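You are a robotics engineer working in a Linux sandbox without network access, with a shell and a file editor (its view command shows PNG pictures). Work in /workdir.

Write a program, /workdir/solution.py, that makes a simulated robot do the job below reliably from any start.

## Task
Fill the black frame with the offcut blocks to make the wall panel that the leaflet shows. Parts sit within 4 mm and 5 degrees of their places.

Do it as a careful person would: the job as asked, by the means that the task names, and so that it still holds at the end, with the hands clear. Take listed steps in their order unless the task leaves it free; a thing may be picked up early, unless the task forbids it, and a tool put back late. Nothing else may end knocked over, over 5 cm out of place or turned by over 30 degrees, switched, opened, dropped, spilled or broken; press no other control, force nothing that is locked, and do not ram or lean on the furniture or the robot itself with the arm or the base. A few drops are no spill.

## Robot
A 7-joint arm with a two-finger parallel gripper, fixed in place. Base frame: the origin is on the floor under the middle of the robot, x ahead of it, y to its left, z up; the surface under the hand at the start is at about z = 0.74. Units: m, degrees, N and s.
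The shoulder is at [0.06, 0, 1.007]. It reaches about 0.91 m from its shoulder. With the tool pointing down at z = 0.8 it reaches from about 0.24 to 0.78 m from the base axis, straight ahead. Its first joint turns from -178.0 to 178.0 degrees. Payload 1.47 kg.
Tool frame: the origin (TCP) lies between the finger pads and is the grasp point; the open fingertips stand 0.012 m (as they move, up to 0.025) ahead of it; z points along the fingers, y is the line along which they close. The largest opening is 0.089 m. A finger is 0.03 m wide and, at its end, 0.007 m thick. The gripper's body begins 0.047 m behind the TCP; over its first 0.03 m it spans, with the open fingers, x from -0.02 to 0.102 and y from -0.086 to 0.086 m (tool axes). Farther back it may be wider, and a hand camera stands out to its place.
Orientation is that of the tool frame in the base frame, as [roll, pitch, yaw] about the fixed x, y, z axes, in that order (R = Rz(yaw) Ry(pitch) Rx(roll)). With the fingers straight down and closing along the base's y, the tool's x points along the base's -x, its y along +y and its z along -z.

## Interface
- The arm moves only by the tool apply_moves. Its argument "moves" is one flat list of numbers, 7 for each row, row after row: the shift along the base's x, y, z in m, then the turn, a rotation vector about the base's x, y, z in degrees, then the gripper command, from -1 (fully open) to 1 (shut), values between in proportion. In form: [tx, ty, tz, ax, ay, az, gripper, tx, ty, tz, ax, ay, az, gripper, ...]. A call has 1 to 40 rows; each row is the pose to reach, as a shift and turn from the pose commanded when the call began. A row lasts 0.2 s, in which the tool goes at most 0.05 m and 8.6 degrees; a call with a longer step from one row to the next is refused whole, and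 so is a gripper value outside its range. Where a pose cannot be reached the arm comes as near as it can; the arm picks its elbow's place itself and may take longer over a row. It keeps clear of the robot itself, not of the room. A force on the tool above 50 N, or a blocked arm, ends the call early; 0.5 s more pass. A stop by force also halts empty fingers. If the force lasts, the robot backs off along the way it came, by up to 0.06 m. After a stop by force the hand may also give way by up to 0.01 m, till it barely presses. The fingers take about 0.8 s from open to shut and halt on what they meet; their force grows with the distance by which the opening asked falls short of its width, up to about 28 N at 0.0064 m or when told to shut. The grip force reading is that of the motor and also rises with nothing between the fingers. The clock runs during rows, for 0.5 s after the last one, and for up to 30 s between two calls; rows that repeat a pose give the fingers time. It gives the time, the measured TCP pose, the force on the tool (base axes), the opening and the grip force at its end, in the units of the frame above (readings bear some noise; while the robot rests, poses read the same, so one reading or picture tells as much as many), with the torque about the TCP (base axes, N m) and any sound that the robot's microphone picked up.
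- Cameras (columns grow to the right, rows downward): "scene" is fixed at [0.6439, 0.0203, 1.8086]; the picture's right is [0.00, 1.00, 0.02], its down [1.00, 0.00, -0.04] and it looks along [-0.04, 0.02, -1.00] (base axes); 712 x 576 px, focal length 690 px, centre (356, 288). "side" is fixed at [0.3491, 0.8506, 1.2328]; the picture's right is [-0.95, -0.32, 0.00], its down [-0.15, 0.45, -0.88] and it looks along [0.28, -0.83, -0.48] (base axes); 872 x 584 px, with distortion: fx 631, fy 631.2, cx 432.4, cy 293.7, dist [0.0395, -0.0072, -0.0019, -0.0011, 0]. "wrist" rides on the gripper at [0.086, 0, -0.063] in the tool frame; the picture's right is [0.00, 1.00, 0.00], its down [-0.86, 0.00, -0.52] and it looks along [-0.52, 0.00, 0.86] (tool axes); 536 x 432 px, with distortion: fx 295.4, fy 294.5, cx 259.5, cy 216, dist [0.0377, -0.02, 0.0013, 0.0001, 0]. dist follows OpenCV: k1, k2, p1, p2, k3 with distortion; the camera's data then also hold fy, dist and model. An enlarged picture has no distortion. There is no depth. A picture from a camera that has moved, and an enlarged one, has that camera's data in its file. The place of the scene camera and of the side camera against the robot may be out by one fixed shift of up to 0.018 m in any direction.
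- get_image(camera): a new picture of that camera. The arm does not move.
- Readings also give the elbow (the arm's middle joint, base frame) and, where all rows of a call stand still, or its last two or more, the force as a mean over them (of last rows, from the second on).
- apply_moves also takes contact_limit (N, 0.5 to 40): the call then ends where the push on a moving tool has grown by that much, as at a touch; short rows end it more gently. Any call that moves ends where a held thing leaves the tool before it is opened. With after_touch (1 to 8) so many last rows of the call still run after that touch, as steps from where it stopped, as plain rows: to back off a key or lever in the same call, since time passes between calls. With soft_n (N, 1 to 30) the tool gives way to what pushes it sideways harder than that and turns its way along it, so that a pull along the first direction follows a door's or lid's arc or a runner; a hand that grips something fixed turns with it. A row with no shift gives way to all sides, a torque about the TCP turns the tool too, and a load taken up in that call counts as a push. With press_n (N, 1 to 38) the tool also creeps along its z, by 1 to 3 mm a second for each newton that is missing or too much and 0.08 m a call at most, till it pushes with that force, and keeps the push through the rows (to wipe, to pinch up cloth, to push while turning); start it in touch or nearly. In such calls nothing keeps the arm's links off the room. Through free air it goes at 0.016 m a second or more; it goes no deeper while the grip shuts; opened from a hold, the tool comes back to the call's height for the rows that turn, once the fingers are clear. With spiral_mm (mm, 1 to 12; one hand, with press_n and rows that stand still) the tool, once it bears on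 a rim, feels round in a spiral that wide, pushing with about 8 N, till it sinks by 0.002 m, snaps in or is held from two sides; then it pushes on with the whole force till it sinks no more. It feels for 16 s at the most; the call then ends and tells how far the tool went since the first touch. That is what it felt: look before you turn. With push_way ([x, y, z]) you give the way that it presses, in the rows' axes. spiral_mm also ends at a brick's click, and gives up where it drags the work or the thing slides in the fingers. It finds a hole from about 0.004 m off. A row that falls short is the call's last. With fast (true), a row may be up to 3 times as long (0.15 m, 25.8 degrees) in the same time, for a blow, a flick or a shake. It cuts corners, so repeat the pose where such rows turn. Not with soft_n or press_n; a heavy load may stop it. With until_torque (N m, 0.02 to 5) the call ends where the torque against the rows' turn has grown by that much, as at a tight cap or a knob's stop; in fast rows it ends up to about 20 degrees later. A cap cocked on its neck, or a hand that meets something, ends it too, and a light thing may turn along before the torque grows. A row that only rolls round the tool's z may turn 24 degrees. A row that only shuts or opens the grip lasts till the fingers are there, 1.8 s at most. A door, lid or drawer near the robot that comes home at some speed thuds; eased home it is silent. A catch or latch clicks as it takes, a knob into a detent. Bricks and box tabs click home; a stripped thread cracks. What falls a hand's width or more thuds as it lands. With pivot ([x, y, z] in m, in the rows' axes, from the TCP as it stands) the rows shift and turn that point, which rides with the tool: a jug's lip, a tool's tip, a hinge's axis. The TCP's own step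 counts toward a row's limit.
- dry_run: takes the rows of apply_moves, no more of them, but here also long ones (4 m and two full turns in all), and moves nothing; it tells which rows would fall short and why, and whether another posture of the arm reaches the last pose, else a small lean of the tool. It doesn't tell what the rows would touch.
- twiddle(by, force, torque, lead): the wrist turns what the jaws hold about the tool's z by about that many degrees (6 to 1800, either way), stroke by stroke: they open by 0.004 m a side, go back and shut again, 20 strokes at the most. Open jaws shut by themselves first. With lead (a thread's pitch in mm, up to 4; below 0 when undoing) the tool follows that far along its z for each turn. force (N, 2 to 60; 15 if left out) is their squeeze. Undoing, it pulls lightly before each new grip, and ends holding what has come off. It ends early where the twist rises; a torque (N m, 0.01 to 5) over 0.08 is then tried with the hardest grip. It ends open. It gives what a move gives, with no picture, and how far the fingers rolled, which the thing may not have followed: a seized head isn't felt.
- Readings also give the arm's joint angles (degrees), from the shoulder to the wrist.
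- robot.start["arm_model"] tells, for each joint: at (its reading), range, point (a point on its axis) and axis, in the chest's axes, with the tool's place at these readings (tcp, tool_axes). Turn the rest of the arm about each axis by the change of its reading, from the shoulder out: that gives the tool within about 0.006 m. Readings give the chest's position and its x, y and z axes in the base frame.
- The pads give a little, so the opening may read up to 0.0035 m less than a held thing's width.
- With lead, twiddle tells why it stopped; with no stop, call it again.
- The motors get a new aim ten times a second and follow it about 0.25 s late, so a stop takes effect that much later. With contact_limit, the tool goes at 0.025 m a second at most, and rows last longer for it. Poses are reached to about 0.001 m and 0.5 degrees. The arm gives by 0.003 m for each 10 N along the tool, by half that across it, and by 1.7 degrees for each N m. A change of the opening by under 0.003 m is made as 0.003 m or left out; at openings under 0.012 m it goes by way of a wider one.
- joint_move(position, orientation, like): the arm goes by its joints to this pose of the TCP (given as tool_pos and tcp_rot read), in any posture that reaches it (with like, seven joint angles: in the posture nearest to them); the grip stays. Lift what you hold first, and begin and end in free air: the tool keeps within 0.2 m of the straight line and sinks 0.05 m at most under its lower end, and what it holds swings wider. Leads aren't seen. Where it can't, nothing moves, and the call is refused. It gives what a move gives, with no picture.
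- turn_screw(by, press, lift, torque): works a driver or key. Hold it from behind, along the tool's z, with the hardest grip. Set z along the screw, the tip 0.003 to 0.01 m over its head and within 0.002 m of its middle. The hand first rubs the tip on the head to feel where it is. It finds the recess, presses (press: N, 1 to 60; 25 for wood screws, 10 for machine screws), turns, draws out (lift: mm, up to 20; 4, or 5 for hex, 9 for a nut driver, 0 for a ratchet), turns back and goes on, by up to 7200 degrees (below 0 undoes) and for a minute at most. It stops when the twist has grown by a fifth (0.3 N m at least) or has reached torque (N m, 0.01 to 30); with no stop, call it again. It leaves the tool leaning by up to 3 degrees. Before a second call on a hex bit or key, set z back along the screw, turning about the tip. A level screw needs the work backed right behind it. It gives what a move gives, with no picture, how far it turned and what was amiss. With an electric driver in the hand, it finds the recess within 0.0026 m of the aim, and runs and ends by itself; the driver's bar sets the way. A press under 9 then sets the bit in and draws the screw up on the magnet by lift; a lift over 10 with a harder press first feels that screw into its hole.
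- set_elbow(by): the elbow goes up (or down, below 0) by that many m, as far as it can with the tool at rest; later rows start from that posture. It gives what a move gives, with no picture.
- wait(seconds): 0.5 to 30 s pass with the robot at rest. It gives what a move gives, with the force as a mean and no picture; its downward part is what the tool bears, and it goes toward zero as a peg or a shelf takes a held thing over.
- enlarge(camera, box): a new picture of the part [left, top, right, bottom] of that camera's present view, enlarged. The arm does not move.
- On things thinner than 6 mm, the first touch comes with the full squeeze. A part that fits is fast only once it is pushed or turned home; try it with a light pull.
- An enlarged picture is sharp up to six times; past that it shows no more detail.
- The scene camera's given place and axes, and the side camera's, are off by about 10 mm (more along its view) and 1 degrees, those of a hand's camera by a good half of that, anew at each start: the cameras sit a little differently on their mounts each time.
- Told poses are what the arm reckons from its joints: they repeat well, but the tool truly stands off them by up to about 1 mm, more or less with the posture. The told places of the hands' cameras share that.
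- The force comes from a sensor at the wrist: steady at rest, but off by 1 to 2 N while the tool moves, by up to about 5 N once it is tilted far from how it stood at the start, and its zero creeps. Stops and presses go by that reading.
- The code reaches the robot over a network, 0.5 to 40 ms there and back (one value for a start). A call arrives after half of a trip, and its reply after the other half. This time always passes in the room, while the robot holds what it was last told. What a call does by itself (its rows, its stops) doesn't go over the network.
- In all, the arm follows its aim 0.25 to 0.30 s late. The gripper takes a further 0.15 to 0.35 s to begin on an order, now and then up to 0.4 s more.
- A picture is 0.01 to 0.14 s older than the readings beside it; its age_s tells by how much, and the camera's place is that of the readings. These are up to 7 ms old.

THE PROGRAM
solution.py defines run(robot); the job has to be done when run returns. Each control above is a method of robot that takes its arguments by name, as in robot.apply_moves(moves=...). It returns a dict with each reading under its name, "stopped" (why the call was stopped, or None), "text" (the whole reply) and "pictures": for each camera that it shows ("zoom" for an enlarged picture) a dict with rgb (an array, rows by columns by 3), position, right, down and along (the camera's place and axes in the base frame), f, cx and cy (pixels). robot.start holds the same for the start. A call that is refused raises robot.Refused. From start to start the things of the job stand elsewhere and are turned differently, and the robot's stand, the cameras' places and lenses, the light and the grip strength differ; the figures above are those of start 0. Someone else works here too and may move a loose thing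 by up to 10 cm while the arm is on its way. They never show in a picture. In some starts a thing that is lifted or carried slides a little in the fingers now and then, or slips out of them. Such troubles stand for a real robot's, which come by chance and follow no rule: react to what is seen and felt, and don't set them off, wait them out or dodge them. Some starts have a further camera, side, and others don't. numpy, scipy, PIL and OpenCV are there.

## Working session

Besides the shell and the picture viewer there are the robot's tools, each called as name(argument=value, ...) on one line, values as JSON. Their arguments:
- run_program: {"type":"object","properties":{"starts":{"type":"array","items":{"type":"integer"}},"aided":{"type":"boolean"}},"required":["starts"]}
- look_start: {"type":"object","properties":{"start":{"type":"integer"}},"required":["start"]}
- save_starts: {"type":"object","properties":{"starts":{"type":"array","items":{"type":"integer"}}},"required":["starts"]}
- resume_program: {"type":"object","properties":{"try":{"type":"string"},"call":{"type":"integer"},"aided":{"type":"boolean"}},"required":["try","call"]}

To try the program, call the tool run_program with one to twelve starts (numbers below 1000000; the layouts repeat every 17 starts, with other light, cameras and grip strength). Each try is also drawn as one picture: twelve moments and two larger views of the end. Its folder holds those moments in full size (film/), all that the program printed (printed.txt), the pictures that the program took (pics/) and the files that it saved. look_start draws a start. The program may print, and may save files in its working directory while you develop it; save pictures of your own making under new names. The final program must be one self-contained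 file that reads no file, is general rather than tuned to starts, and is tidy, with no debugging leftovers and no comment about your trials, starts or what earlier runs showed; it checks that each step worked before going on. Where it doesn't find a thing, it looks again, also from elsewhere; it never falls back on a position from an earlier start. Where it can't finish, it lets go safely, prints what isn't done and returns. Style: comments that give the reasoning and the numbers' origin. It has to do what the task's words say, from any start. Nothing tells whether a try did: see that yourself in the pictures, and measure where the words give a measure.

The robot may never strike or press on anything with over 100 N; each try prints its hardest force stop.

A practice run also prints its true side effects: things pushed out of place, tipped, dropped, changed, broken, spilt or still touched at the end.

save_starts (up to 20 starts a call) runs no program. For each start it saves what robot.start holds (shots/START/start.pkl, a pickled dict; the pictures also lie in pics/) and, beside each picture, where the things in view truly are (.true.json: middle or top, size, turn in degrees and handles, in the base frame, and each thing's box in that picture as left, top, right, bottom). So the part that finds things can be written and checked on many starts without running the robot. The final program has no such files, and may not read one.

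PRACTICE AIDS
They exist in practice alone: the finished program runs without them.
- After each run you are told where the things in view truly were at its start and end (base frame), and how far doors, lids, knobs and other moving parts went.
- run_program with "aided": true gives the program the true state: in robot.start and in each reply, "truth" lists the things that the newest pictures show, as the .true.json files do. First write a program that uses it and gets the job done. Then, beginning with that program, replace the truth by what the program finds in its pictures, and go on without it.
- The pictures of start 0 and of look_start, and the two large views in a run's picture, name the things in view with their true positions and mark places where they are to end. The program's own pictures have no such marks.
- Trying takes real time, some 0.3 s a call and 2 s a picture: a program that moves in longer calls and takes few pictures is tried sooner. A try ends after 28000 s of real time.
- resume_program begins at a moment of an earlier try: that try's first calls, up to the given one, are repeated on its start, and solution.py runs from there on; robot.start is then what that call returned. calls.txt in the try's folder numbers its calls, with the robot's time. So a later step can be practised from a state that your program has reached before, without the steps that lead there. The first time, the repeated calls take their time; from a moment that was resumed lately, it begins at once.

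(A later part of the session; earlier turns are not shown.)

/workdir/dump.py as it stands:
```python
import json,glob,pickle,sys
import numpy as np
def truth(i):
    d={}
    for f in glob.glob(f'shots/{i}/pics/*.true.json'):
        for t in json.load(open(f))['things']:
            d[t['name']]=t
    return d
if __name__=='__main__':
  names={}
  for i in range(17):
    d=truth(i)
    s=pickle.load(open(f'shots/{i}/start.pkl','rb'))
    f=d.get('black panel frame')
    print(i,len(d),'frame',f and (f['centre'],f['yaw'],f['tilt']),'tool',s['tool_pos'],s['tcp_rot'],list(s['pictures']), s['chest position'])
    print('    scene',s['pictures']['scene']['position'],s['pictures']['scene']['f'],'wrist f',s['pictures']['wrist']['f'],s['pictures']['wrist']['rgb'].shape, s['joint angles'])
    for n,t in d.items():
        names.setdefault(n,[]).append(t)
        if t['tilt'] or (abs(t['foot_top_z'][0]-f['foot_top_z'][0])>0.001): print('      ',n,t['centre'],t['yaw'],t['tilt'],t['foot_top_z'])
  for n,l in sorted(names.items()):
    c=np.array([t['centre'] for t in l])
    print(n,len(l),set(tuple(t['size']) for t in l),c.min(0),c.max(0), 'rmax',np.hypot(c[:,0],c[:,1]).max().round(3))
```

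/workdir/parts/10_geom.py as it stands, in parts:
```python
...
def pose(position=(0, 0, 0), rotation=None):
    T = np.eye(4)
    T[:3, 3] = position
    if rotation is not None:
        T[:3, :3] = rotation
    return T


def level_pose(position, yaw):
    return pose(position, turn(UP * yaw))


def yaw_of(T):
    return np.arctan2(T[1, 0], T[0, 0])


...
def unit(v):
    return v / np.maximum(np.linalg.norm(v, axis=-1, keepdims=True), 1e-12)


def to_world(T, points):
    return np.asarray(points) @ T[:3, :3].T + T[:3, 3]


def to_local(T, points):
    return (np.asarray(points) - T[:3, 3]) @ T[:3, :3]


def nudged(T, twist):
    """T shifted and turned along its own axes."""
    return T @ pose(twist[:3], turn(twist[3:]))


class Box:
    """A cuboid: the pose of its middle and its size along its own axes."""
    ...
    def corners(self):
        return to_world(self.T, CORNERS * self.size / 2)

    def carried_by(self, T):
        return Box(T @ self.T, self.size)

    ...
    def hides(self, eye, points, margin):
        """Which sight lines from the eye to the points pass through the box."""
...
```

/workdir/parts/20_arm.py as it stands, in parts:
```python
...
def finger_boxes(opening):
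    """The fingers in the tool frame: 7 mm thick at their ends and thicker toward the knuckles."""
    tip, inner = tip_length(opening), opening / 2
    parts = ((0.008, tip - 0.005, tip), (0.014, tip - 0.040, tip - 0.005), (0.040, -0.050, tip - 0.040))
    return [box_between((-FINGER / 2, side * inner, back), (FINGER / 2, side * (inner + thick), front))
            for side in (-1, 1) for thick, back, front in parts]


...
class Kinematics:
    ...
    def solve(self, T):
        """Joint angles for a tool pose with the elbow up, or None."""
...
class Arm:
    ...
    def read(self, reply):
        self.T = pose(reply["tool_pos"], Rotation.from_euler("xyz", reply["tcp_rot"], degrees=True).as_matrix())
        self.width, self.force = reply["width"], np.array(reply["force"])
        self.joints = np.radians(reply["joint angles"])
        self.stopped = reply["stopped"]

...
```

run_program(starts=[3,4,6,7,9,10,11,13], aided=true)

```text
start 3: the program ran to its end; ended at 49 s after 39 calls; force stops 0; side effects: none; picture: runs/009_start3/film.png
truly, at the start (base frame, m): black panel frame middle [0.623, -0.02, 0.76], turned -90.0 degrees; long thin oak block middle [0.666, 0.214, 0.76], turned -91.0 degrees; short thin walnut block middle [0.651, 0.402, 0.761], turned -11.0 degrees; medium thin grey block middle [0.518, -0.352, 0.76], turned -91.0 degrees; medium thin red block middle [0.518, -0.246, 0.761], turned -89.0 degrees; short thick red block middle [0.725, -0.22, 0.767], turned 110.0 degrees; longest thick maple block middle [0.736, -0.376, 0.768], turned -58.0 degrees; medium thick walnut block middle [0.585, -0.352, 0.767], turned -91.0 degrees; short thick cherry block middle [0.809, 0.258, 0.756], turned 140.0 degrees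; longest thin grey block middle [0.409, -0.337, 0.755], turned 90.0 degrees; medium thin cherry block middle [0.585, -0.246, 0.761], turned -91.0 degrees; long thin maple block middle [0.719, 0.3, 0.76], turned -92.0 degrees; long thick walnut block middle [0.652, -0.34, 0.768], turned -88.0 degrees; short thick maple block middle [0.518, 0.194, 0.767], turned -89.0 degrees; long thick red block middle [0.518, 0.336, 0.767], turned 107.0 degrees; short thick grey block middle [0.455, -0.024, 0.768], turned 155.0 degrees
truly, at the end (base frame, m): black panel frame middle [0.623, -0.02, 0.76], turned -90.0 degrees; long thin oak block middle [0.666, 0.214, 0.76], turned -91.0 degrees; short thin walnut block middle [0.651, 0.402, 0.761], turned -11.0 degrees; medium thin grey block middle [0.518, -0.352, 0.76], turned -91.0 degrees; medium thin red block middle [0.518, -0.246, 0.761], turned -89.0 degrees; short thick red block middle [0.725, -0.22, 0.767], turned 110.0 degrees; longest thick maple block middle [0.736, -0.376, 0.768], turned -58.0 degrees; medium thick walnut block middle [0.585, -0.352, 0.767], turned -91.0 degrees; short thick cherry block middle [0.809, 0.258, 0.756], turned 140.0 degrees; longest thin grey block middle [0.409, -0.337, 0.755], turned 90.0 degrees; medium thin cherry block middle [0.585, -0.246, 0.761], turned -91.0 degrees; long thin maple block middle [0.719, 0.3, 0.76], turned -92.0 degrees; long thick walnut block middle [0.652, -0.34, 0.768], turned -88.0 degrees; short thick maple block middle [0.518, 0.194, 0.767], turned -89.0 degrees; long thick red block middle [0.518, 0.336, 0.767], turned 107.0 degrees; short thick grey block middle [0.455, -0.024, 0.768], turned 155.0 degrees
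elbow 35 35 [-0.1  0.4  0.3]
elbow -48 -48 [0.8 0.3 0.1]
elbow -34 -28 [-0.4  0.   0.4]
elbow -35 -14 [ 0.6 -0.1  0.4]
leaflet 14 True [0.546 0.013 1.114] [ -3. -29.   4. 143. -45.  17. 136.] None

start 4: the program ran to its end; ended at 49 s after 39 calls; force stops 0; side effects: none; picture: runs/009_start4/film.png
truly, at the start (base frame, m): black panel frame middle [0.473, -0.02, 0.76], turned -90.0 degrees; long thin oak block middle [0.502, 0.218, 0.76], turned -90.0 degrees; short thin walnut block middle [0.524, 0.391, 0.761], turned 141.0 degrees; medium thin grey block middle [0.368, -0.352, 0.76], turned -91.0 degrees; medium thin red block middle [0.505, -0.263, 0.761], turned -72.0 degrees; short thick red block middle [0.638, -0.273, 0.755], turned -140.0 degrees; longest thick maple block middle [0.569, -0.27, 0.768], turned -91.0 degrees; medium thick walnut block middle [0.425, -0.391, 0.767], turned 85.0 degrees; short thick cherry block middle [0.569, 0.194, 0.768], turned -89.0 degrees; longest thin grey block middle [0.301, -0.352, 0.76], turned -92.0 degrees; medium thin cherry block middle [0.435, -0.246, 0.761], turned -91.0 degrees; long thin maple block middle [0.569, 0.3, 0.76], turned -92.0 degrees; long thick walnut block middle [0.519, -0.381, 0.768], turned -169.0 degrees; short thick maple block middle [0.261, 0.106, 0.765], turned -43.0 degrees; long thick red block middle [0.368, 0.3, 0.767], turned -88.0 degrees; short thick grey block middle [0.287, -0.14, 0.768], turned -74.0 degrees
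truly, at the end (base frame, m): black panel frame middle [0.473, -0.02, 0.76], turned -90.0 degrees; long thin oak block middle [0.502, 0.218, 0.76], turned -90.0 degrees; short thin walnut block middle [0.524, 0.391, 0.761], turned 141.0 degrees; medium thin grey block middle [0.368, -0.352, 0.76], turned -91.0 degrees; medium thin red block middle [0.505, -0.263, 0.761], turned -72.0 degrees; short thick red block middle [0.638, -0.273, 0.755], turned -140.0 degrees; longest thick maple block middle [0.569, -0.27, 0.768], turned -91.0 degrees; medium thick walnut block middle [0.425, -0.391, 0.767], turned 85.0 degrees; short thick cherry block middle [0.569, 0.194, 0.768], turned -89.0 degrees; longest thin grey block middle [0.301, -0.352, 0.76], turned -92.0 degrees; medium thin cherry block middle [0.435, -0.246, 0.761], turned -91.0 degrees; long thin maple block middle [0.569, 0.3, 0.76], turned -92.0 degrees; long thick walnut block middle [0.519, -0.381, 0.768], turned -169.0 degrees; short thick maple block middle [0.261, 0.106, 0.765], turned -43.0 degrees; long thick red block middle [0.368, 0.3, 0.767], turned -88.0 degrees; short thick grey block middle [0.287, -0.14, 0.768], turned -74.0 degrees
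elbow 45 33 [ 0.  -0.6  0.2]
elbow -36 -19 [ 0.6 -0.3 -0.3]
elbow -64 -56 [0.4 0.  0.1]
elbow -48 -38 [0.3 0.  0. ]

start 6: the program ran to its end; ended at 47 s after 38 calls; force stops 0; side effects: none; picture: runs/009_start6/film.png
truly, at the start (base frame, m): black panel frame middle [0.567, -0.041, 0.76], turned -169.0 degrees; long thin oak block middle [0.652, 0.218, 0.76], turned -90.0 degrees; short thin walnut block middle [0.638, 0.395, 0.761], turned 33.0 degrees; medium thin grey block middle [0.518, -0.352, 0.76], turned -91.0 degrees; medium thin red block middle [0.518, -0.246, 0.761], turned -89.0 degrees; short thick red block middle [0.652, -0.234, 0.767], turned -91.0 degrees; longest thick maple block middle [0.719, -0.27, 0.768], turned -91.0 degrees; medium thick walnut block middle [0.585, -0.352, 0.767], turned -91.0 degrees; short thick cherry block middle [0.803, 0.294, 0.756], turned 67.0 degrees; longest thin grey block middle [0.451, -0.352, 0.76], turned -92.0 degrees; medium thin cherry block middle [0.585, -0.246, 0.761], turned -91.0 degrees; long thin maple block middle [0.719, 0.3, 0.76], turned -92.0 degrees; long thick walnut block middle [0.652, -0.34, 0.768], turned -88.0 degrees; short thick maple block middle [0.518, 0.194, 0.767], turned -89.0 degrees; long thick red block middle [0.518, 0.3, 0.767], turned -88.0 degrees; short thick grey block middle [0.451, -0.234, 0.768], turned -88.0 degrees
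truly, at the end (base frame, m): black panel frame middle [0.567, -0.041, 0.76], turned -169.0 degrees; long thin oak block middle [0.652, 0.218, 0.76], turned -90.0 degrees; short thin walnut block middle [0.638, 0.395, 0.761], turned 33.0 degrees; medium thin grey block middle [0.518, -0.352, 0.76], turned -91.0 degrees; medium thin red block middle [0.518, -0.246, 0.761], turned -89.0 degrees; short thick red block middle [0.652, -0.234, 0.767], turned -91.0 degrees; longest thick maple block middle [0.719, -0.27, 0.768], turned -91.0 degrees; medium thick walnut block middle [0.585, -0.352, 0.767], turned -91.0 degrees; short thick cherry block middle [0.803, 0.294, 0.756], turned 67.0 degrees; longest thin grey block middle [0.451, -0.352, 0.76], turned -92.0 degrees; medium thin cherry block middle [0.585, -0.246, 0.761], turned -91.0 degrees; long thin maple block middle [0.719, 0.3, 0.76], turned -92.0 degrees; long thick walnut block middle [0.652, -0.34, 0.768], turned -88.0 degrees; short thick maple block middle [0.518, 0.194, 0.767], turned -89.0 degrees; long thick red block middle [0.518, 0.3, 0.767], turned -88.0 degrees; short thick grey block middle [0.451, -0.234, 0.768], turned -88.0 degrees
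elbow 39 39 [-0.4  0.1 -0. ]
elbow -71 -53 [ 0.3 -0.1  0.1]
elbow -37 -29 [ 0.  -0.1 -0.1]
leaflet 14 True [ 0.562 -0.017  1.109] [  3. -24.  -4. 138. -33.  21. 119.] None

start 7: the program ran to its end; ended at 48 s after 38 calls; force stops 0; side effects: none; picture: runs/009_start7/film.png
truly, at the start (base frame, m): black panel frame middle [0.573, 0.03, 0.76], turned -90.0 degrees; long thin oak block middle [0.602, 0.268, 0.76], turned -90.0 degrees; short thin walnut block middle [0.554, 0.375, 0.761], turned 123.0 degrees; medium thin grey block middle [0.468, -0.302, 0.76], turned -91.0 degrees; medium thin red block middle [0.468, -0.196, 0.761], turned -89.0 degrees; short thick red block middle [0.749, -0.273, 0.755], turned 54.0 degrees; longest thick maple block middle [0.669, -0.22, 0.768], turned -91.0 degrees; medium thick walnut block middle [0.535, -0.302, 0.767], turned -91.0 degrees; short thick cherry block middle [0.744, 0.338, 0.756], turned 130.0 degrees; longest thin grey block middle [0.401, -0.302, 0.76], turned -92.0 degrees; medium thin cherry block middle [0.535, -0.196, 0.761], turned -91.0 degrees; long thin maple block middle [0.669, 0.35, 0.76], turned -92.0 degrees; long thick walnut block middle [0.602, -0.29, 0.768], turned -88.0 degrees; short thick maple block middle [0.402, 0.007, 0.767], turned 115.0 degrees; long thick red block middle [0.468, 0.35, 0.767], turned -88.0 degrees; short thick grey block middle [0.399, -0.08, 0.768], turned -48.0 degrees
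truly, at the end (base frame, m): black panel frame middle [0.573, 0.03, 0.76], turned -90.0 degrees; long thin oak block middle [0.602, 0.268, 0.76], turned -90.0 degrees; short thin walnut block middle [0.554, 0.375, 0.761], turned 123.0 degrees; medium thin grey block middle [0.468, -0.302, 0.76], turned -91.0 degrees; medium thin red block middle [0.468, -0.196, 0.761], turned -89.0 degrees; short thick red block middle [0.749, -0.273, 0.755], turned 54.0 degrees; longest thick maple block middle [0.669, -0.22, 0.768], turned -91.0 degrees; medium thick walnut block middle [0.535, -0.302, 0.767], turned -91.0 degrees; short thick cherry block middle [0.744, 0.338, 0.756], turned 130.0 degrees; longest thin grey block middle [0.401, -0.302, 0.76], turned -92.0 degrees; medium thin cherry block middle [0.535, -0.196, 0.761], turned -91.0 degrees; long thin maple block middle [0.669, 0.35, 0.76], turned -92.0 degrees; long thick walnut block middle [0.602, -0.29, 0.768], turned -88.0 degrees; short thick maple block middle [0.402, 0.007, 0.767], turned 115.0 degrees; long thick red block middle [0.468, 0.35, 0.767], turned -88.0 degrees; short thick grey block middle [0.399, -0.08, 0.768], turned -48.0 degrees
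elbow 40 40 [-0.3  0.1  0.3]
elbow -59 -59 [0.  0.2 0. ]
elbow -50 -27 [ 0.  -0.3  0.1]

start 9: the program ran to its end; ended at 49 s after 37 calls; force stops 0; side effects: none; picture: runs/009_start9/film.png
truly, at the start (base frame, m): black panel frame middle [0.623, 0.08, 0.76], turned -90.0 degrees; long thin oak block middle [0.652, 0.318, 0.76], turned -90.0 degrees; short thin walnut block middle [0.461, 0.497, 0.761], turned -171.0 degrees; medium thin grey block middle [0.518, -0.252, 0.76], turned -91.0 degrees; medium thin red block middle [0.518, -0.146, 0.761], turned -89.0 degrees; short thick red block middle [0.652, -0.134, 0.767], turned -91.0 degrees; longest thick maple block middle [0.719, -0.17, 0.768], turned -91.0 degrees; medium thick walnut block middle [0.606, -0.28, 0.767], turned -23.0 degrees; short thick cherry block middle [0.799, 0.338, 0.756], turned 44.0 degrees; longest thin grey block middle [0.431, -0.236, 0.76], turned -110.0 degrees; medium thin cherry block middle [0.585, -0.146, 0.761], turned -91.0 degrees; long thin maple block middle [0.675, 0.488, 0.76], turned 0.0 degrees; long thick walnut block middle [0.711, -0.288, 0.768], turned 152.0 degrees; short thick maple block middle [0.52, 0.28, 0.767], turned 71.0 degrees; long thick red block middle [0.555, 0.491, 0.767], turned -81.0 degrees; short thick grey block middle [0.421, 0.197, 0.768], turned -8.0 degrees
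truly, at the end (base frame, m): black panel frame middle [0.623, 0.08, 0.76], turned -90.0 degrees; long thin oak block middle [0.652, 0.318, 0.76], turned -90.0 degrees; short thin walnut block middle [0.461, 0.497, 0.761], turned -171.0 degrees; medium thin grey block middle [0.518, -0.252, 0.76], turned -91.0 degrees; medium thin red block middle [0.518, -0.146, 0.761], turned -89.0 degrees; short thick red block middle [0.652, -0.134, 0.767], turned -91.0 degrees; longest thick maple block middle [0.719, -0.17, 0.768], turned -91.0 degrees; medium thick walnut block middle [0.606, -0.28, 0.767], turned -23.0 degrees; short thick cherry block middle [0.799, 0.338, 0.756], turned 44.0 degrees; longest thin grey block middle [0.431, -0.236, 0.76], turned -110.0 degrees; medium thin cherry block middle [0.585, -0.146, 0.761], turned -91.0 degrees; long thin maple block middle [0.675, 0.488, 0.76], turned 0.0 degrees; long thick walnut block middle [0.711, -0.288, 0.768], turned 152.0 degrees; short thick maple block middle [0.52, 0.28, 0.767], turned 71.0 degrees; long thick red block middle [0.555, 0.491, 0.767], turned -81.0 degrees; short thick grey block middle [0.421, 0.197, 0.768], turned -8.0 degrees
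elbow 35 8 [ 0.   0.  -0.5]
elbow -71 -25 [-0.4  0.2 -0.1]
survey 1 True [0.645 0.463 1.002] [ 43.  50.  -3.  44. -10.  70.  44.] None
leaflet 14 True [0.585 0.079 1.118] [ 10. -18.   1. 129. -26.  28. 170.] None

start 10: the program ran to its end; ended at 48 s after 38 calls; force stops 0; side effects: none; picture: runs/009_start10/film.png
truly, at the start (base frame, m): black panel frame middle [0.573, 0.08, 0.76], turned -90.0 degrees; long thin oak block middle [0.591, 0.318, 0.76], turned 127.0 degrees; short thin walnut block middle [0.504, 0.494, 0.761], turned 115.0 degrees; medium thin grey block middle [0.468, -0.252, 0.76], turned -91.0 degrees; medium thin red block middle [0.468, -0.146, 0.761], turned -89.0 degrees; short thick red block middle [0.749, -0.178, 0.755], turned 6.0 degrees; longest thick maple block middle [0.669, -0.17, 0.768], turned -91.0 degrees; medium thick walnut block middle [0.535, -0.252, 0.767], turned -91.0 degrees; short thick cherry block middle [0.769, 0.38, 0.756], turned 137.0 degrees; longest thin grey block middle [0.365, -0.168, 0.759], turned 75.0 degrees; medium thin cherry block middle [0.535, -0.146, 0.761], turned -91.0 degrees; long thin maple block middle [0.669, 0.4, 0.76], turned -92.0 degrees; long thick walnut block middle [0.602, -0.24, 0.768], turned -88.0 degrees; short thick maple block middle [0.468, 0.294, 0.767], turned -89.0 degrees; long thick red block middle [0.468, 0.4, 0.767], turned -88.0 degrees; short thick grey block middle [0.359, 0.106, 0.765], turned -154.0 degrees
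truly, at the end (base frame, m): black panel frame middle [0.573, 0.08, 0.76], turned -90.0 degrees; long thin oak block middle [0.591, 0.318, 0.76], turned 127.0 degrees; short thin walnut block middle [0.504, 0.494, 0.761], turned 115.0 degrees; medium thin grey block middle [0.468, -0.252, 0.76], turned -91.0 degrees; medium thin red block middle [0.468, -0.146, 0.761], turned -89.0 degrees; short thick red block middle [0.749, -0.178, 0.755], turned 6.0 degrees; longest thick maple block middle [0.669, -0.17, 0.768], turned -91.0 degrees; medium thick walnut block middle [0.535, -0.252, 0.767], turned -91.0 degrees; short thick cherry block middle [0.769, 0.38, 0.756], turned 137.0 degrees; longest thin grey block middle [0.365, -0.168, 0.759], turned 75.0 degrees; medium thin cherry block middle [0.535, -0.146, 0.761], turned -91.0 degrees; long thin maple block middle [0.669, 0.4, 0.76], turned -92.0 degrees; long thick walnut block middle [0.602, -0.24, 0.768], turned -88.0 degrees; short thick maple block middle [0.468, 0.294, 0.767], turned -89.0 degrees; long thick red block middle [0.468, 0.4, 0.767], turned -88.0 degrees; short thick grey block middle [0.359, 0.106, 0.765], turned -154.0 degrees
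elbow 40 40 [-0.5  0.1 -0.6]
elbow -49 -41 [ 0.2  0.1 -0.7]
elbow -36 -21 [ 0.6  0.2 -0.4]
leaflet 14 True [0.575 0.079 1.114] [ -1. -19.  12. 129. -16.  30. 164.] None

start 11: the program ran to its end; ended at 49 s after 39 calls; force stops 0; side effects: none; picture: runs/009_start11/film.png
truly, at the start (base frame, m): black panel frame middle [0.448, -0.007, 0.76], turned 171.0 degrees; long thin oak block middle [0.502, 0.218, 0.76], turned -90.0 degrees; short thin walnut block middle [0.435, 0.324, 0.761], turned -92.0 degrees; medium thin grey block middle [0.368, -0.352, 0.76], turned -91.0 degrees; medium thin red block middle [0.368, -0.246, 0.761], turned -89.0 degrees; short thick red block middle [0.553, -0.217, 0.767], turned 121.0 degrees; longest thick maple block middle [0.586, -0.367, 0.768], turned -68.0 degrees; medium thick walnut block middle [0.435, -0.352, 0.767], turned -91.0 degrees; short thick cherry block middle [0.667, 0.286, 0.756], turned -127.0 degrees; longest thin grey block middle [0.301, -0.352, 0.76], turned -92.0 degrees; medium thin cherry block middle [0.435, -0.246, 0.761], turned -91.0 degrees; long thin maple block middle [0.569, 0.3, 0.76], turned -92.0 degrees; long thick walnut block middle [0.502, -0.34, 0.768], turned -88.0 degrees; short thick maple block middle [0.368, 0.194, 0.767], turned -89.0 degrees; long thick red block middle [0.368, 0.3, 0.767], turned -88.0 degrees; short thick grey block middle [0.296, -0.208, 0.768], turned 95.0 degrees
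truly, at the end (base frame, m): black panel frame middle [0.448, -0.007, 0.76], turned 171.0 degrees; long thin oak block middle [0.502, 0.218, 0.76], turned -90.0 degrees; short thin walnut block middle [0.435, 0.324, 0.761], turned -92.0 degrees; medium thin grey block middle [0.368, -0.352, 0.76], turned -91.0 degrees; medium thin red block middle [0.368, -0.246, 0.761], turned -89.0 degrees; short thick red block middle [0.553, -0.217, 0.767], turned 121.0 degrees; longest thick maple block middle [0.586, -0.367, 0.768], turned -68.0 degrees; medium thick walnut block middle [0.435, -0.352, 0.767], turned -91.0 degrees; short thick cherry block middle [0.667, 0.286, 0.756], turned -127.0 degrees; longest thin grey block middle [0.301, -0.352, 0.76], turned -92.0 degrees; medium thin cherry block middle [0.435, -0.246, 0.761], turned -91.0 degrees; long thin maple block middle [0.569, 0.3, 0.76], turned -92.0 degrees; long thick walnut block middle [0.502, -0.34, 0.768], turned -88.0 degrees; short thick maple block middle [0.368, 0.194, 0.767], turned -89.0 degrees; long thick red block middle [0.368, 0.3, 0.767], turned -88.0 degrees; short thick grey block middle [0.296, -0.208, 0.768], turned 95.0 degrees
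elbow 48 40 [ 0.  -0.1  0.1]
elbow -35 -18 [-0.3 -0.2  0.1]
elbow -61 -43 [ 0.2 -0.2  0.4]
elbow -35 -35 [ 0.9  0.4 -0.2]

start 13: the program ran to its end; ended at 47 s after 38 calls; force stops 0; side effects: none; picture: runs/009_start13/film.png
truly, at the start (base frame, m): black panel frame middle [0.573, 0.03, 0.76], turned -90.0 degrees; long thin oak block middle [0.602, 0.268, 0.76], turned -90.0 degrees; short thin walnut block middle [0.535, 0.374, 0.761], turned -92.0 degrees; medium thin grey block middle [0.468, -0.302, 0.76], turned -91.0 degrees; medium thin red block middle [0.468, -0.196, 0.761], turned -89.0 degrees; short thick red block middle [0.602, -0.184, 0.767], turned -91.0 degrees; longest thick maple block middle [0.666, -0.246, 0.768], turned -178.0 degrees; medium thick walnut block middle [0.543, -0.323, 0.767], turned 89.0 degrees; short thick cherry block middle [0.739, 0.308, 0.756], turned -70.0 degrees; longest thin grey block middle [0.382, -0.253, 0.76], turned 61.0 degrees; medium thin cherry block middle [0.535, -0.196, 0.761], turned -91.0 degrees; long thin maple block middle [0.669, 0.35, 0.76], turned -92.0 degrees; long thick walnut block middle [0.625, -0.319, 0.768], turned 179.0 degrees; short thick maple block middle [0.395, 0.207, 0.767], turned -102.0 degrees; long thick red block middle [0.468, 0.35, 0.767], turned -88.0 degrees; short thick grey block middle [0.357, 0.098, 0.764], turned 47.0 degrees
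truly, at the end (base frame, m): black panel frame middle [0.573, 0.03, 0.76], turned -90.0 degrees; long thin oak block middle [0.602, 0.268, 0.76], turned -90.0 degrees; short thin walnut block middle [0.535, 0.374, 0.761], turned -92.0 degrees; medium thin grey block middle [0.468, -0.302, 0.76], turned -91.0 degrees; medium thin red block middle [0.468, -0.196, 0.761], turned -89.0 degrees; short thick red block middle [0.602, -0.184, 0.767], turned -91.0 degrees; longest thick maple block middle [0.666, -0.246, 0.768], turned -178.0 degrees; medium thick walnut block middle [0.543, -0.323, 0.767], turned 89.0 degrees; short thick cherry block middle [0.739, 0.308, 0.756], turned -70.0 degrees; longest thin grey block middle [0.382, -0.253, 0.76], turned 61.0 degrees; medium thin cherry block middle [0.535, -0.196, 0.761], turned -91.0 degrees; long thin maple block middle [0.669, 0.35, 0.76], turned -92.0 degrees; long thick walnut block middle [0.625, -0.319, 0.768], turned 179.0 degrees; short thick maple block middle [0.395, 0.207, 0.767], turned -102.0 degrees; long thick red block middle [0.468, 0.35, 0.767], turned -88.0 degrees; short thick grey block middle [0.357, 0.098, 0.764], turned 47.0 degrees
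elbow 43 43 [ 0.3  0.1 -0.1]
elbow -60 -60 [-0.   0.   0.5]
elbow -50 -27 [0.2 0.4 0. ]
```

```bash
cd /workdir
python3 -c "
import pickle,cv2,numpy as np
S,m=pickle.load(open('runs/009_start9/shots.pkl','rb'))
w=[cv2.resize(s[3]['rgb'][:,:,::-1],(402,324)) for s in S]
w=w[:12]+w[12:13]+w[14:]
cv2.imwrite('pics/a.png',np.vstack([np.hstack(w[k:k+4]) for k in (0,4,8,12)]))
print(m.round(4))
"
```

```text
[[-6.000e-04 -8.564e-01 -5.163e-01  8.610e-02]
 [ 1.000e+00  2.000e-04 -1.500e-03  1.100e-03]
 [ 1.400e-03 -5.163e-01  8.564e-01 -6.280e-02]
 [ 0.000e+00  0.000e+00  0.000e+00  1.000e+00]]
```

View /workdir/pics/a.png

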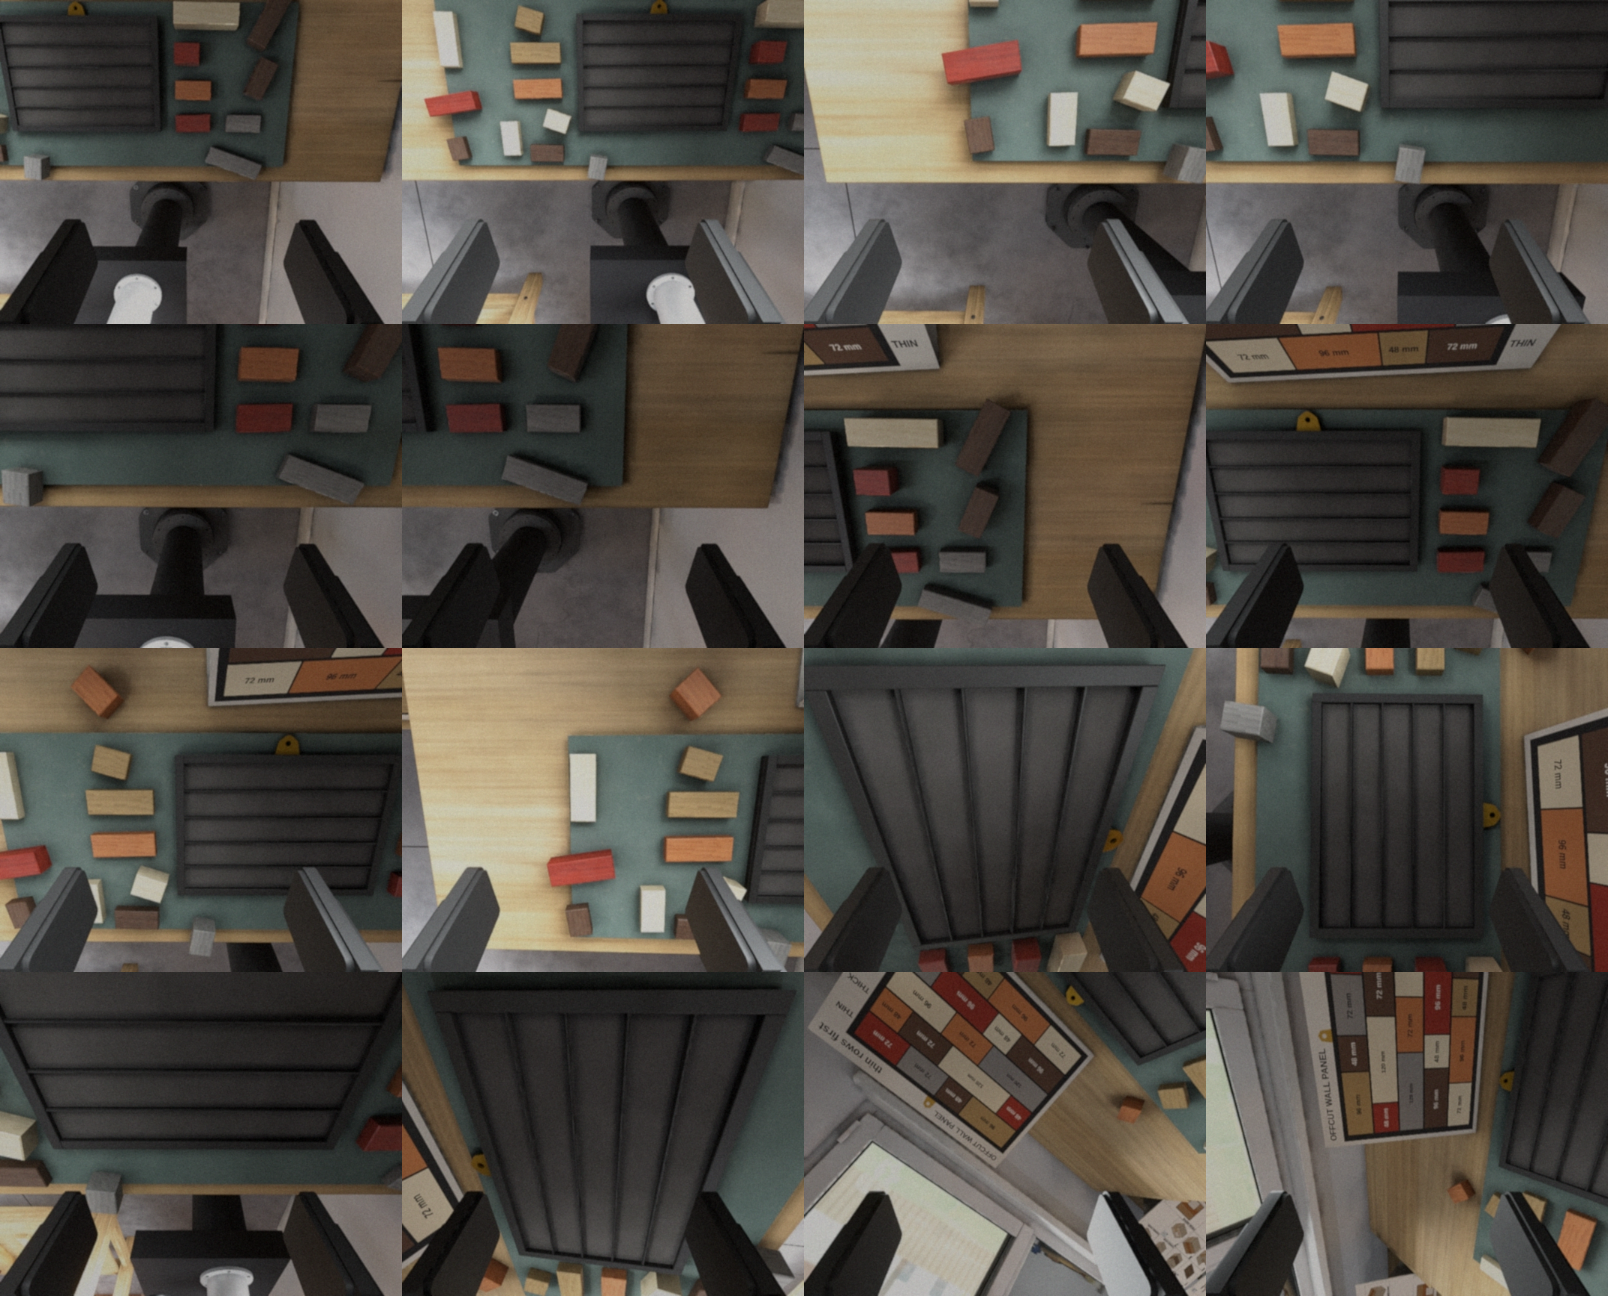

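```bash
cd /workdir; cat > parts/15_kit.py <<'E'


# ------------------------------------------------------------------ the kit

TABLE = 0.740            # height of the table, as the robot's description gives it
MAT = 0.012              # thickness of the green mat
UNIT = 0.024             # every length on the leaflet is a multiple of this
LENGTHS = (0.048, 0.072, 0.096, 0.120)
WIDTH = 0.036            # of every block
THIN, THICK = 0.017, 0.031   # blocks are within 1 mm of these
BEVEL = 0.0015           # on all edges of a block

# The frame's own axes: x along the rows (to the right on the leaflet), y toward the hanger.
FRAME_SIZE = np.array([0.314, 0.222, 0.016])
INSIDE = np.array([0.290, 0.198])   # 2 mm longer than a row
PITCH = 0.040            # from row to row: a 38 mm channel and a 2 mm rib
DEPTH = 0.007            # from the rim down to the floor
ROW_COUNT, ROW_UNITS = 5, 12
E
cat > parts/30_view.py <<'E'


# ------------------------------------------------------------------ pictures and edges

class Mount:
    """How the hand camera truly sits, against its told place."""

    def __init__(self):
        self.error = np.zeros(6)


class View:
    """One picture of the hand camera, free of distortion, with the place it was taken from."""

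    def __init__(self, picture, mount, tool, opening, held=None):
        self.rgb, self.mount, self.tool = picture["rgb"], mount, tool
        axes = np.column_stack([picture["right"], picture["down"], picture["along"]])
        self.told = pose(picture["position"], Rotation.from_matrix(axes).as_matrix())
        self.f = picture["f"]
        self.middle = np.array([picture["cx"], picture["cy"]]) - 0.5   # OpenCV counts from a pixel's middle
        self.fingers = [box.carried_by(tool) for box in finger_boxes(opening)]
        self.held = [] if held is None else [held.carried_by(tool)]
        # Logarithms make contrasts the same in sun and shade.  Hue changes only where one material
        # ends, while brightness also changes at shadows and grain, so hue counts for more.
        r, g, b = cv2.split(np.log(self.rgb.astype(np.float32) + 12))
        self.tones = cv2.merge([(r + g + b) * 0.15, r - g, (r + g - 2 * b) * 0.5])

    @property
    def camera(self):
        return nudged(self.told, self.mount.error)

    @property
    def eye(self):
        return self.camera[:3, 3]

    def project(self, points):
        local = to_local(self.camera, points)
        return (local[..., :2] / np.maximum(local[..., 2:], 1e-3) * self.f + self.middle).astype(np.float32)

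    def sample(self, image, points):
        """Values of an image of this view at points in space; zero outside it."""
        pixels = self.project(points)
        flat = pixels.reshape(-1, 2)
        flat = np.pad(flat, ((0, -len(flat) % 1024 or 1024), (0, 0))).reshape(-1, 1024, 2)
        values = cv2.remap(image, flat, None, cv2.INTER_LINEAR).reshape((-1,) + image.shape[2:])
        return values[:pixels.size // 2].reshape(pixels.shape[:-1] + image.shape[2:])

    def clear(self, also=()):
        """Image that is 1 where neither the fingers nor the given boxes are in the way."""
        mask = np.zeros(self.rgb.shape[:2], np.float32)
        mask[3:-3, 3:-3] = 1
        for box in self.fingers + list(also):
            outline = self.project(Box(box.T, box.size + 0.006).corners())
            cv2.fillConvexPoly(mask, cv2.convexHull(outline.clip(-3e4, 3e4).astype(np.int32)), 0)
        return mask


class Ground:
    """A level grid over a part of the table, to lay the views over each other as seen from above."""

    def __init__(self, low, high, step):
        self.low, self.step = np.array(low[:2], float), step
        self.x, self.y = np.meshgrid(*(np.arange(a, b, step) for a, b in zip(low[:2], high[:2])))

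    def points(self, z):
        return np.dstack([self.x, self.y, np.full_like(self.x, z)])

    def layers(self, views, z):
        """For each view its tones on the level z, and where it shows them."""
        points = self.points(z)
        for view in views:
            seen = view.sample(view.clear(view.held), points) > 0.99
            if seen.any():
                pixel = (view.eye[2] - z) / view.f
                yield view.sample(cv2.GaussianBlur(view.tones, (0, 0), 0.5 * self.step / pixel), points), seen

    def edge_field(self, views, z):
        """Edges that lie on the level z, as complex numbers with twice the angle of their normal.

        An edge on another level falls on a different spot in each view, and fades in the mean.
        """
        total, count = np.zeros(self.x.shape, np.complex64), np.zeros(self.x.shape, np.float32)
        for tones, seen in self.layers(views, z):
            slope = (cv2.Sobel(tones, cv2.CV_32F, 1, 0) + 1j * cv2.Sobel(tones, cv2.CV_32F, 0, 1)) / 8
            field = (slope ** 2).sum(axis=2)
            seen = ndimage.binary_erosion(seen, iterations=2)
            total += seen * field / (np.abs(field) + 0.02 ** 2)   # 0.02 a step: clear of the grain
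            count += seen
        return total / (count + 0.3)

    def rectangles(self, field, sizes, least, turns=45):
        """Where rectangles of these sizes have edges on all four sides: (score, size, xy, yaw)."""
        rows, columns = field.shape
        side = int(np.hypot(rows, columns)) + 2
        best = np.zeros((len(sizes), rows, columns), np.float32)
        yaws = np.zeros_like(best)
        for yaw in np.arange(turns) * np.pi / turns:
            to_turned = cv2.getRotationMatrix2D((columns / 2, rows / 2), np.degrees(yaw), 1)
            to_turned[:, 2] += (side - columns) / 2, (side - rows) / 2
            ends = cv2.warpAffine((field * np.exp(-2j * yaw)).real.astype(np.float32), to_turned, (side, side))
            for k, size in enumerate(sizes):
                length, width = np.array(size) / self.step
                along = cv2.blur(-ends, (int(length * 0.45) * 2 + 1, 1))
                across = cv2.blur(ends, (1, int(width * 0.4) * 2 + 1))
                sides = [np.roll(along, s * round(width / 2), 0) for s in (-1, 1)]
                sides += [np.roll(across, s * round(length / 2), 1) for s in (-1, 1)]
                score = 0.6 * np.minimum.reduce(sides) + 0.1 * sum(sides)   # the weakest side counts most
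                score = cv2.warpAffine(score, to_turned, (columns, rows),
                                       flags=cv2.INTER_LINEAR | cv2.WARP_INVERSE_MAP)
                yaws[k][score > best[k]] = yaw
                best[k] = np.maximum(best[k], score)
        peaks = (best > least) & (best == ndimage.maximum_filter(best, (1, 9, 9)))
        found = [(best[k, i, j], sizes[k], self.low + np.array([j, i]) * self.step, yaws[k, i, j])
                 for k, i, j in np.argwhere(peaks)]
        return sorted(found, key=lambda item: -item[0])


def box_edges(box, eye, bevel, spacing=0.008):
    """Sample points on the edges of a bevelled box that can be seen from the eye.

    Gives points, directions and weights in the base frame.  The outline weighs most; of the edges
    inside it, each of the bevel's two borders may or may not show, depending on the light.
    """
    half, seen_from = box.size / 2, to_local(box.T, eye)
    points, ways, weights = [], [], []
    for k in range(3):
        i, j = (k + 1) % 3, (k + 2) % 3
        count = max(1, int((box.size[k] - 0.005) / spacing))
        spots = (np.arange(count) - (count - 1) / 2) * (box.size[k] - 0.005) / count
        for si, sj in itertools.product((-1, 1), repeat=2):
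            over_i, over_j = si * seen_from[i] - half[i], sj * seen_from[j] - half[j]
            slope_shows = over_i + over_j + bevel > 0
            for face_shows, inset in ((over_i > 0, (0, bevel)), (over_j > 0, (bevel, 0))):
                if face_shows or slope_shows:
                    p = np.zeros((count, 3))
                    p[:, k], p[:, i], p[:, j] = spots, si * (half[i] - inset[0]), sj * (half[j] - inset[1])
                    points.append(p)
                    ways.append(np.tile(box.T[:3, k], (count, 1)))
                    weights.append(np.full(count, 1.0 if face_shows != slope_shows else INNER))
    return to_world(box.T, np.vstack(points)), np.vstack(ways), np.concatenate(weights)


INNER = 0.15   # weight of an edge inside the outline


class Edges:
    """Where the picture shows the expected edges: how far each lies off, along its normal, in m."""

    def __init__(self, view, points, ways, weights, reach, others=()):
        eye = view.eye
        keep = view.sample(view.clear(), points) > 0.99
        for box in others:
            if keep.any():
                keep &= ~box.hides(eye, points, 0.001)
        self.view, self.points, ways, self.prior = view, points[keep], ways[keep], weights[keep]
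        self.normals = unit(np.cross(self.points - eye, ways))
        pixel = np.linalg.norm(self.points - eye, axis=1) / view.f
        self.noise = np.hypot(0.0002, 0.4 * pixel)   # 0.2 mm for the told pose and the model's shape
        self.offset = self.strength = np.zeros(len(self.points))
        if not keep.any():
            return
        span = max(1.3 * reach, 3 * np.median(pixel))
        across = np.linspace(-span, span, 41)
        strips = (self.points[:, None, None] + self.normals[:, None, None] * across[:, None, None]
                  + ways[:, None, None] * np.linspace(-0.003, 0.003, 7)[:, None])
        pixels = view.project(strips).clip(0, np.array(view.rgb.shape[1::-1], np.float32) - 1)
        profiles = cv2.remap(view.tones, pixels.reshape(len(pixels), -1, 2), None, cv2.INTER_LINEAR)
        profiles = profiles.reshape(len(pixels), 41, 7, 3).mean(axis=2)
        blur = max(1.5, 0.8 * np.median(pixel) / (span / 20))
        slope = np.linalg.norm(ndimage.gaussian_filter1d(profiles, blur, axis=1, order=1, mode="nearest"), axis=2)
        slope *= 2.5 * np.hypot(blur, np.median(pixel) / (span / 20))   # now about the height of the step
        before, at, after = slope[:, :-2], slope[:, 1:-1], slope[:, 2:]
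        merit = np.sqrt(at) * ((at >= before) & (at > after)) * np.exp(-0.5 * (across[1:-1] / reach) ** 2)
        pick = np.arange(len(merit)), merit.argmax(axis=1)
        before, at, after = before[pick], at[pick], after[pick]
        between = 0.5 * (before - after) / np.minimum(before - 2 * at + after, -1e-9)
        self.offset = across[1:-1][pick[1]] + between.clip(-0.5, 0.5) * span / 20
        self.strength = (merit[pick] > 0) * at ** 2 / (at ** 2 + 0.05 ** 2)   # a step of 0.05 is a faint edge

    def by_motion(self, T):
        """How each edge shifts when a thing at T moves along and about its own axes."""
        normals = self.normals @ T[:3, :3]
        return np.hstack([normals, np.cross(to_local(T, self.points), normals)])

    def hits(self, tolerance):
        """How well each expected edge is borne out, from 0 to 1."""
        return self.strength * np.exp(-0.5 * (self.offset / np.hypot(tolerance, self.noise)) ** 2)


def robust_step(edges, jacobians, reach, spread, now):
    """The change of the unknowns that lays most edges on their places.

    The unknowns stand at 'now' and are expected within 'spread' of zero.  Edges that
    disagree with the rest (shadows, neighbours, grain) lose their weight round by round.
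    """
    J = np.vstack(jacobians)
    offset, noise = (np.concatenate([getattr(e, name) for e in edges]) for name in ("offset", "noise"))
    noise = np.hypot(noise, reach / 4)
    base = np.concatenate([e.prior * e.strength for e in edges]) / noise ** 2 / 4   # neighbours err alike
    stiffness = 1 / np.asarray(spread, float) ** 2
    weight = base
    for _ in range(6):
        information = J.T @ (J * weight[:, None]) + np.diag(stiffness)
        step = np.linalg.solve(information, J.T @ (weight * offset) - stiffness * now)
        weight = base / (1 + ((offset - J @ step) / noise) ** 2) ** 2
    return step, np.sqrt(np.diag(np.linalg.inv(information)))


def agreement(edges, tolerance):
    """The share of the expected edges that the pictures show, and how many were looked for."""
    expected = sum(e.prior.sum() for e in edges)
    return sum(e.prior @ e.hits(tolerance) for e in edges) / max(expected, 1e-9), expected
E
cat > parts/40_frame.py <<'E'


# ------------------------------------------------------------------ the frame

def frame_edges(frame, eye):
    """The frame's outline, and the rim's inner edge where it stands against the floor."""
    points, ways, weights = box_edges(frame, eye, 0.0005, 0.010)
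    local = to_local(frame.T, points)
    keep = (weights == 1) & (np.abs(local[:, 0]) > 0.025)   # the hanger hides the middle of one side
    return points[keep], ways[keep], weights[keep]


def fit_frame(views, frame, reaches, others=(), calibrate=False, height=1e-5):
    """Lay the frame on its edges in the views; with calibrate, find the camera's mount as well.

    Gives the frame, the share of its outline that shows, and how sure its x, y and turn are.
    """
    mount, total = views[0].mount, np.zeros(6)
    spread = [0.02, 0.02, height, 1e-5, 1e-5, 0.1]
    spread += [0.008, 0.008, 0.012, 0.01, 0.01, 0.01] if calibrate else [1e-6] * 6   # as the robot's data say

    def measure(reach):
        return [Edges(v, *frame_edges(frame, v.eye), reach, list(others) + v.held) for v in views]

    for reach in reaches:
        edges = measure(reach)
        jacobians = [np.hstack([e.by_motion(frame.T), -e.by_motion(e.view.camera)]) for e in edges]
        step, doubt = robust_step(edges, jacobians, reach, spread, np.r_[total, mount.error * calibrate])
        frame, total = Box(nudged(frame.T, step[:6]), frame.size), total + step[:6]
        mount.error = mount.error + step[6:] * calibrate
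    return frame, agreement(measure(0.0015), 0.0006)[0], doubt[[0, 1, 5]]


def search_frame(views, low, high, mat_z):
    """Candidates for the frame within an area, the best first."""
    ground = Ground(low, high, 0.004)
    field = ground.edge_field(views, mat_z + FRAME_SIZE[2] * 0.75)
    found = ground.rectangles(field, [FRAME_SIZE[:2]], 0.1, turns=120)
    return [Box(level_pose((*xy, mat_z + FRAME_SIZE[2] / 2), yaw), FRAME_SIZE) for _, _, xy, yaw in found[:4]]


def hanger_side(views, frame):
    """Above zero where the brass hanger is on the frame's +y side, below zero on its -y side."""
    spots = np.array([(x, 0.111 + y, -0.006) for x in (-0.010, -0.007, 0.007, 0.010) for y in (0.006, 0.009, 0.012)])
    yellow = []
    for side in (1, -1):
        values = []
        for view in views:
            tab, beside = (to_world(frame.T, (spots + (dx, 0, 0)) * (1, side, 1)) for dx in (0, 0.04))
            if view.sample(view.clear(view.held), np.vstack([tab, beside])).min() > 0.99:
                values.append(np.median(view.sample(view.tones, tab) - view.sample(view.tones, beside), axis=0)[1:].sum())
        yellow.append(np.median(values) if values else 0.0)
    return yellow[0] - yellow[1]
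E
cat > dev/lib.py <<'E'
import glob,pickle,time,sys,re,json
sys.path.insert(0,'/workdir')
for _f in sorted(glob.glob('/workdir/parts/*.py')): exec(compile(open(_f).read(),_f,'exec'))
from dump import truth
np.set_printoptions(precision=3,suppress=True,linewidth=170)
def load(path):
    S,m=pickle.load(open(path,'rb')); mount=Mount(); V={}
    for tag,T,w,p in S: V.setdefault(tag,[]).append(View(p,mount,T,w))
    return V,mount
def datasets(): return [(int(re.search(r'start(\d+)',p).group(1)),p) for p in sorted(glob.glob('/workdir/runs/00[89]_start*/shots.pkl'))]
def draw(view,boxes,scale=1,col=(0,255,0)):
    im=cv2.resize(view.rgb[:,:,::-1].copy(),None,fx=scale,fy=scale,interpolation=cv2.INTER_CUBIC)
    for b in boxes:
        p,w,k=box_edges(b,view.eye,0.0015,0.003)
        for u,kk in zip(view.project(p),k):
            if kk==1 and abs(u).max()<5000: cv2.circle(im,tuple(((u+.5)*scale).astype(int)),0,col,-1)
    return im
E
cat > dev/t3.py <<'E'
exec(open('dev/lib.py').read())
out={}
for n,p in datasets():
    V,mount=load(p); t=time.time()
    c=search_frame(V['over'],(.2,-.5),(.95,.55),.752); t1=time.time()-t
    views=V['frame']+V['survey']+V['over']
    f,a,d=fit_frame(views,c[0],[.012,.008,.005,.003,.002,.0015,.001,.001],calibrate=True,height=0.004)
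    h=hanger_side(views,f)
    if h<0: f=Box(nudged(f.T,[0,0,0,0,0,np.pi]),f.size)
    tr=truth(n)['black panel frame']
    print(n,'%.1fs %.1fs'%(t1,time.time()-t),len(c),'err',(to_world(f.T,[0,.0125,0])-tr['centre'])*1000,round(np.degrees(yaw_of(f.T)),2),tr['yaw'],'agree %.2f'%a,'h %.2f'%h,mount.error[:3]*1000,np.degrees(mount.error[3:]))
    out[n]=(f.T,mount.error)
pickle.dump(out,open('dev/cal.pkl','wb'))
E
python3 dev/t3.py
```

```text
0 0.2s 0.5s 4 err [-117.568    1.379   -1.301] 89.97 -90.0 agree 0.59 h 0.00 [-3.082  2.139 -9.126] [ 0.065 -0.657  0.123]
10 0.2s 0.5s 4 err [-0.144  0.722 -0.117] -90.13 -90.0 agree 0.77 h -1.34 [-2.744 -3.311 -8.488] [0.458 0.322 0.304]
11 0.2s 0.5s 4 err [-4.568 -4.444  0.451] 171.17 171.0 agree 0.68 h 1.18 [ 0.085 -0.962 -6.165] [ 0.329 -0.051 -0.272]
13 0.2s 0.6s 4 err [-2.965  0.629 -2.467] -89.98 -90.0 agree 0.47 h -0.69 [ 2.242  3.035 -0.471] [ 0.061  0.122 -0.213]
3 0.2s 0.5s 4 err [10.665  2.168  3.427] -89.96 -90.0 agree 0.64 h -0.58 [-1.882 -1.087 -0.253] [-0.389  0.595 -0.113]
4 0.2s 0.6s 4 err [ 0.147  0.016 -0.698] -89.96 -90.0 agree 0.78 h -1.46 [-2.007  0.043  2.982] [ 0.599 -0.021  0.147]
6 0.2s 0.6s 4 err [-0.862 -0.372 -0.701] -169.01 -169.0 agree 0.76 h -1.55 [ -4.248  -3.32  -16.536] [ 0.213  0.21  -0.295]
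7 0.2s 0.6s 4 err [ 1.474  1.089 -1.285] -90.02 -90.0 agree 0.75 h -0.89 [2.047 1.717 1.231] [-0.174 -0.061  0.59 ]
9 0.2s 0.5s 4 err [-1.303  0.047 -1.208] -90.06 -90.0 agree 0.67 h -1.44 [ 2.565 -0.329  6.226] [ 0.267 -0.23  -0.056]
```

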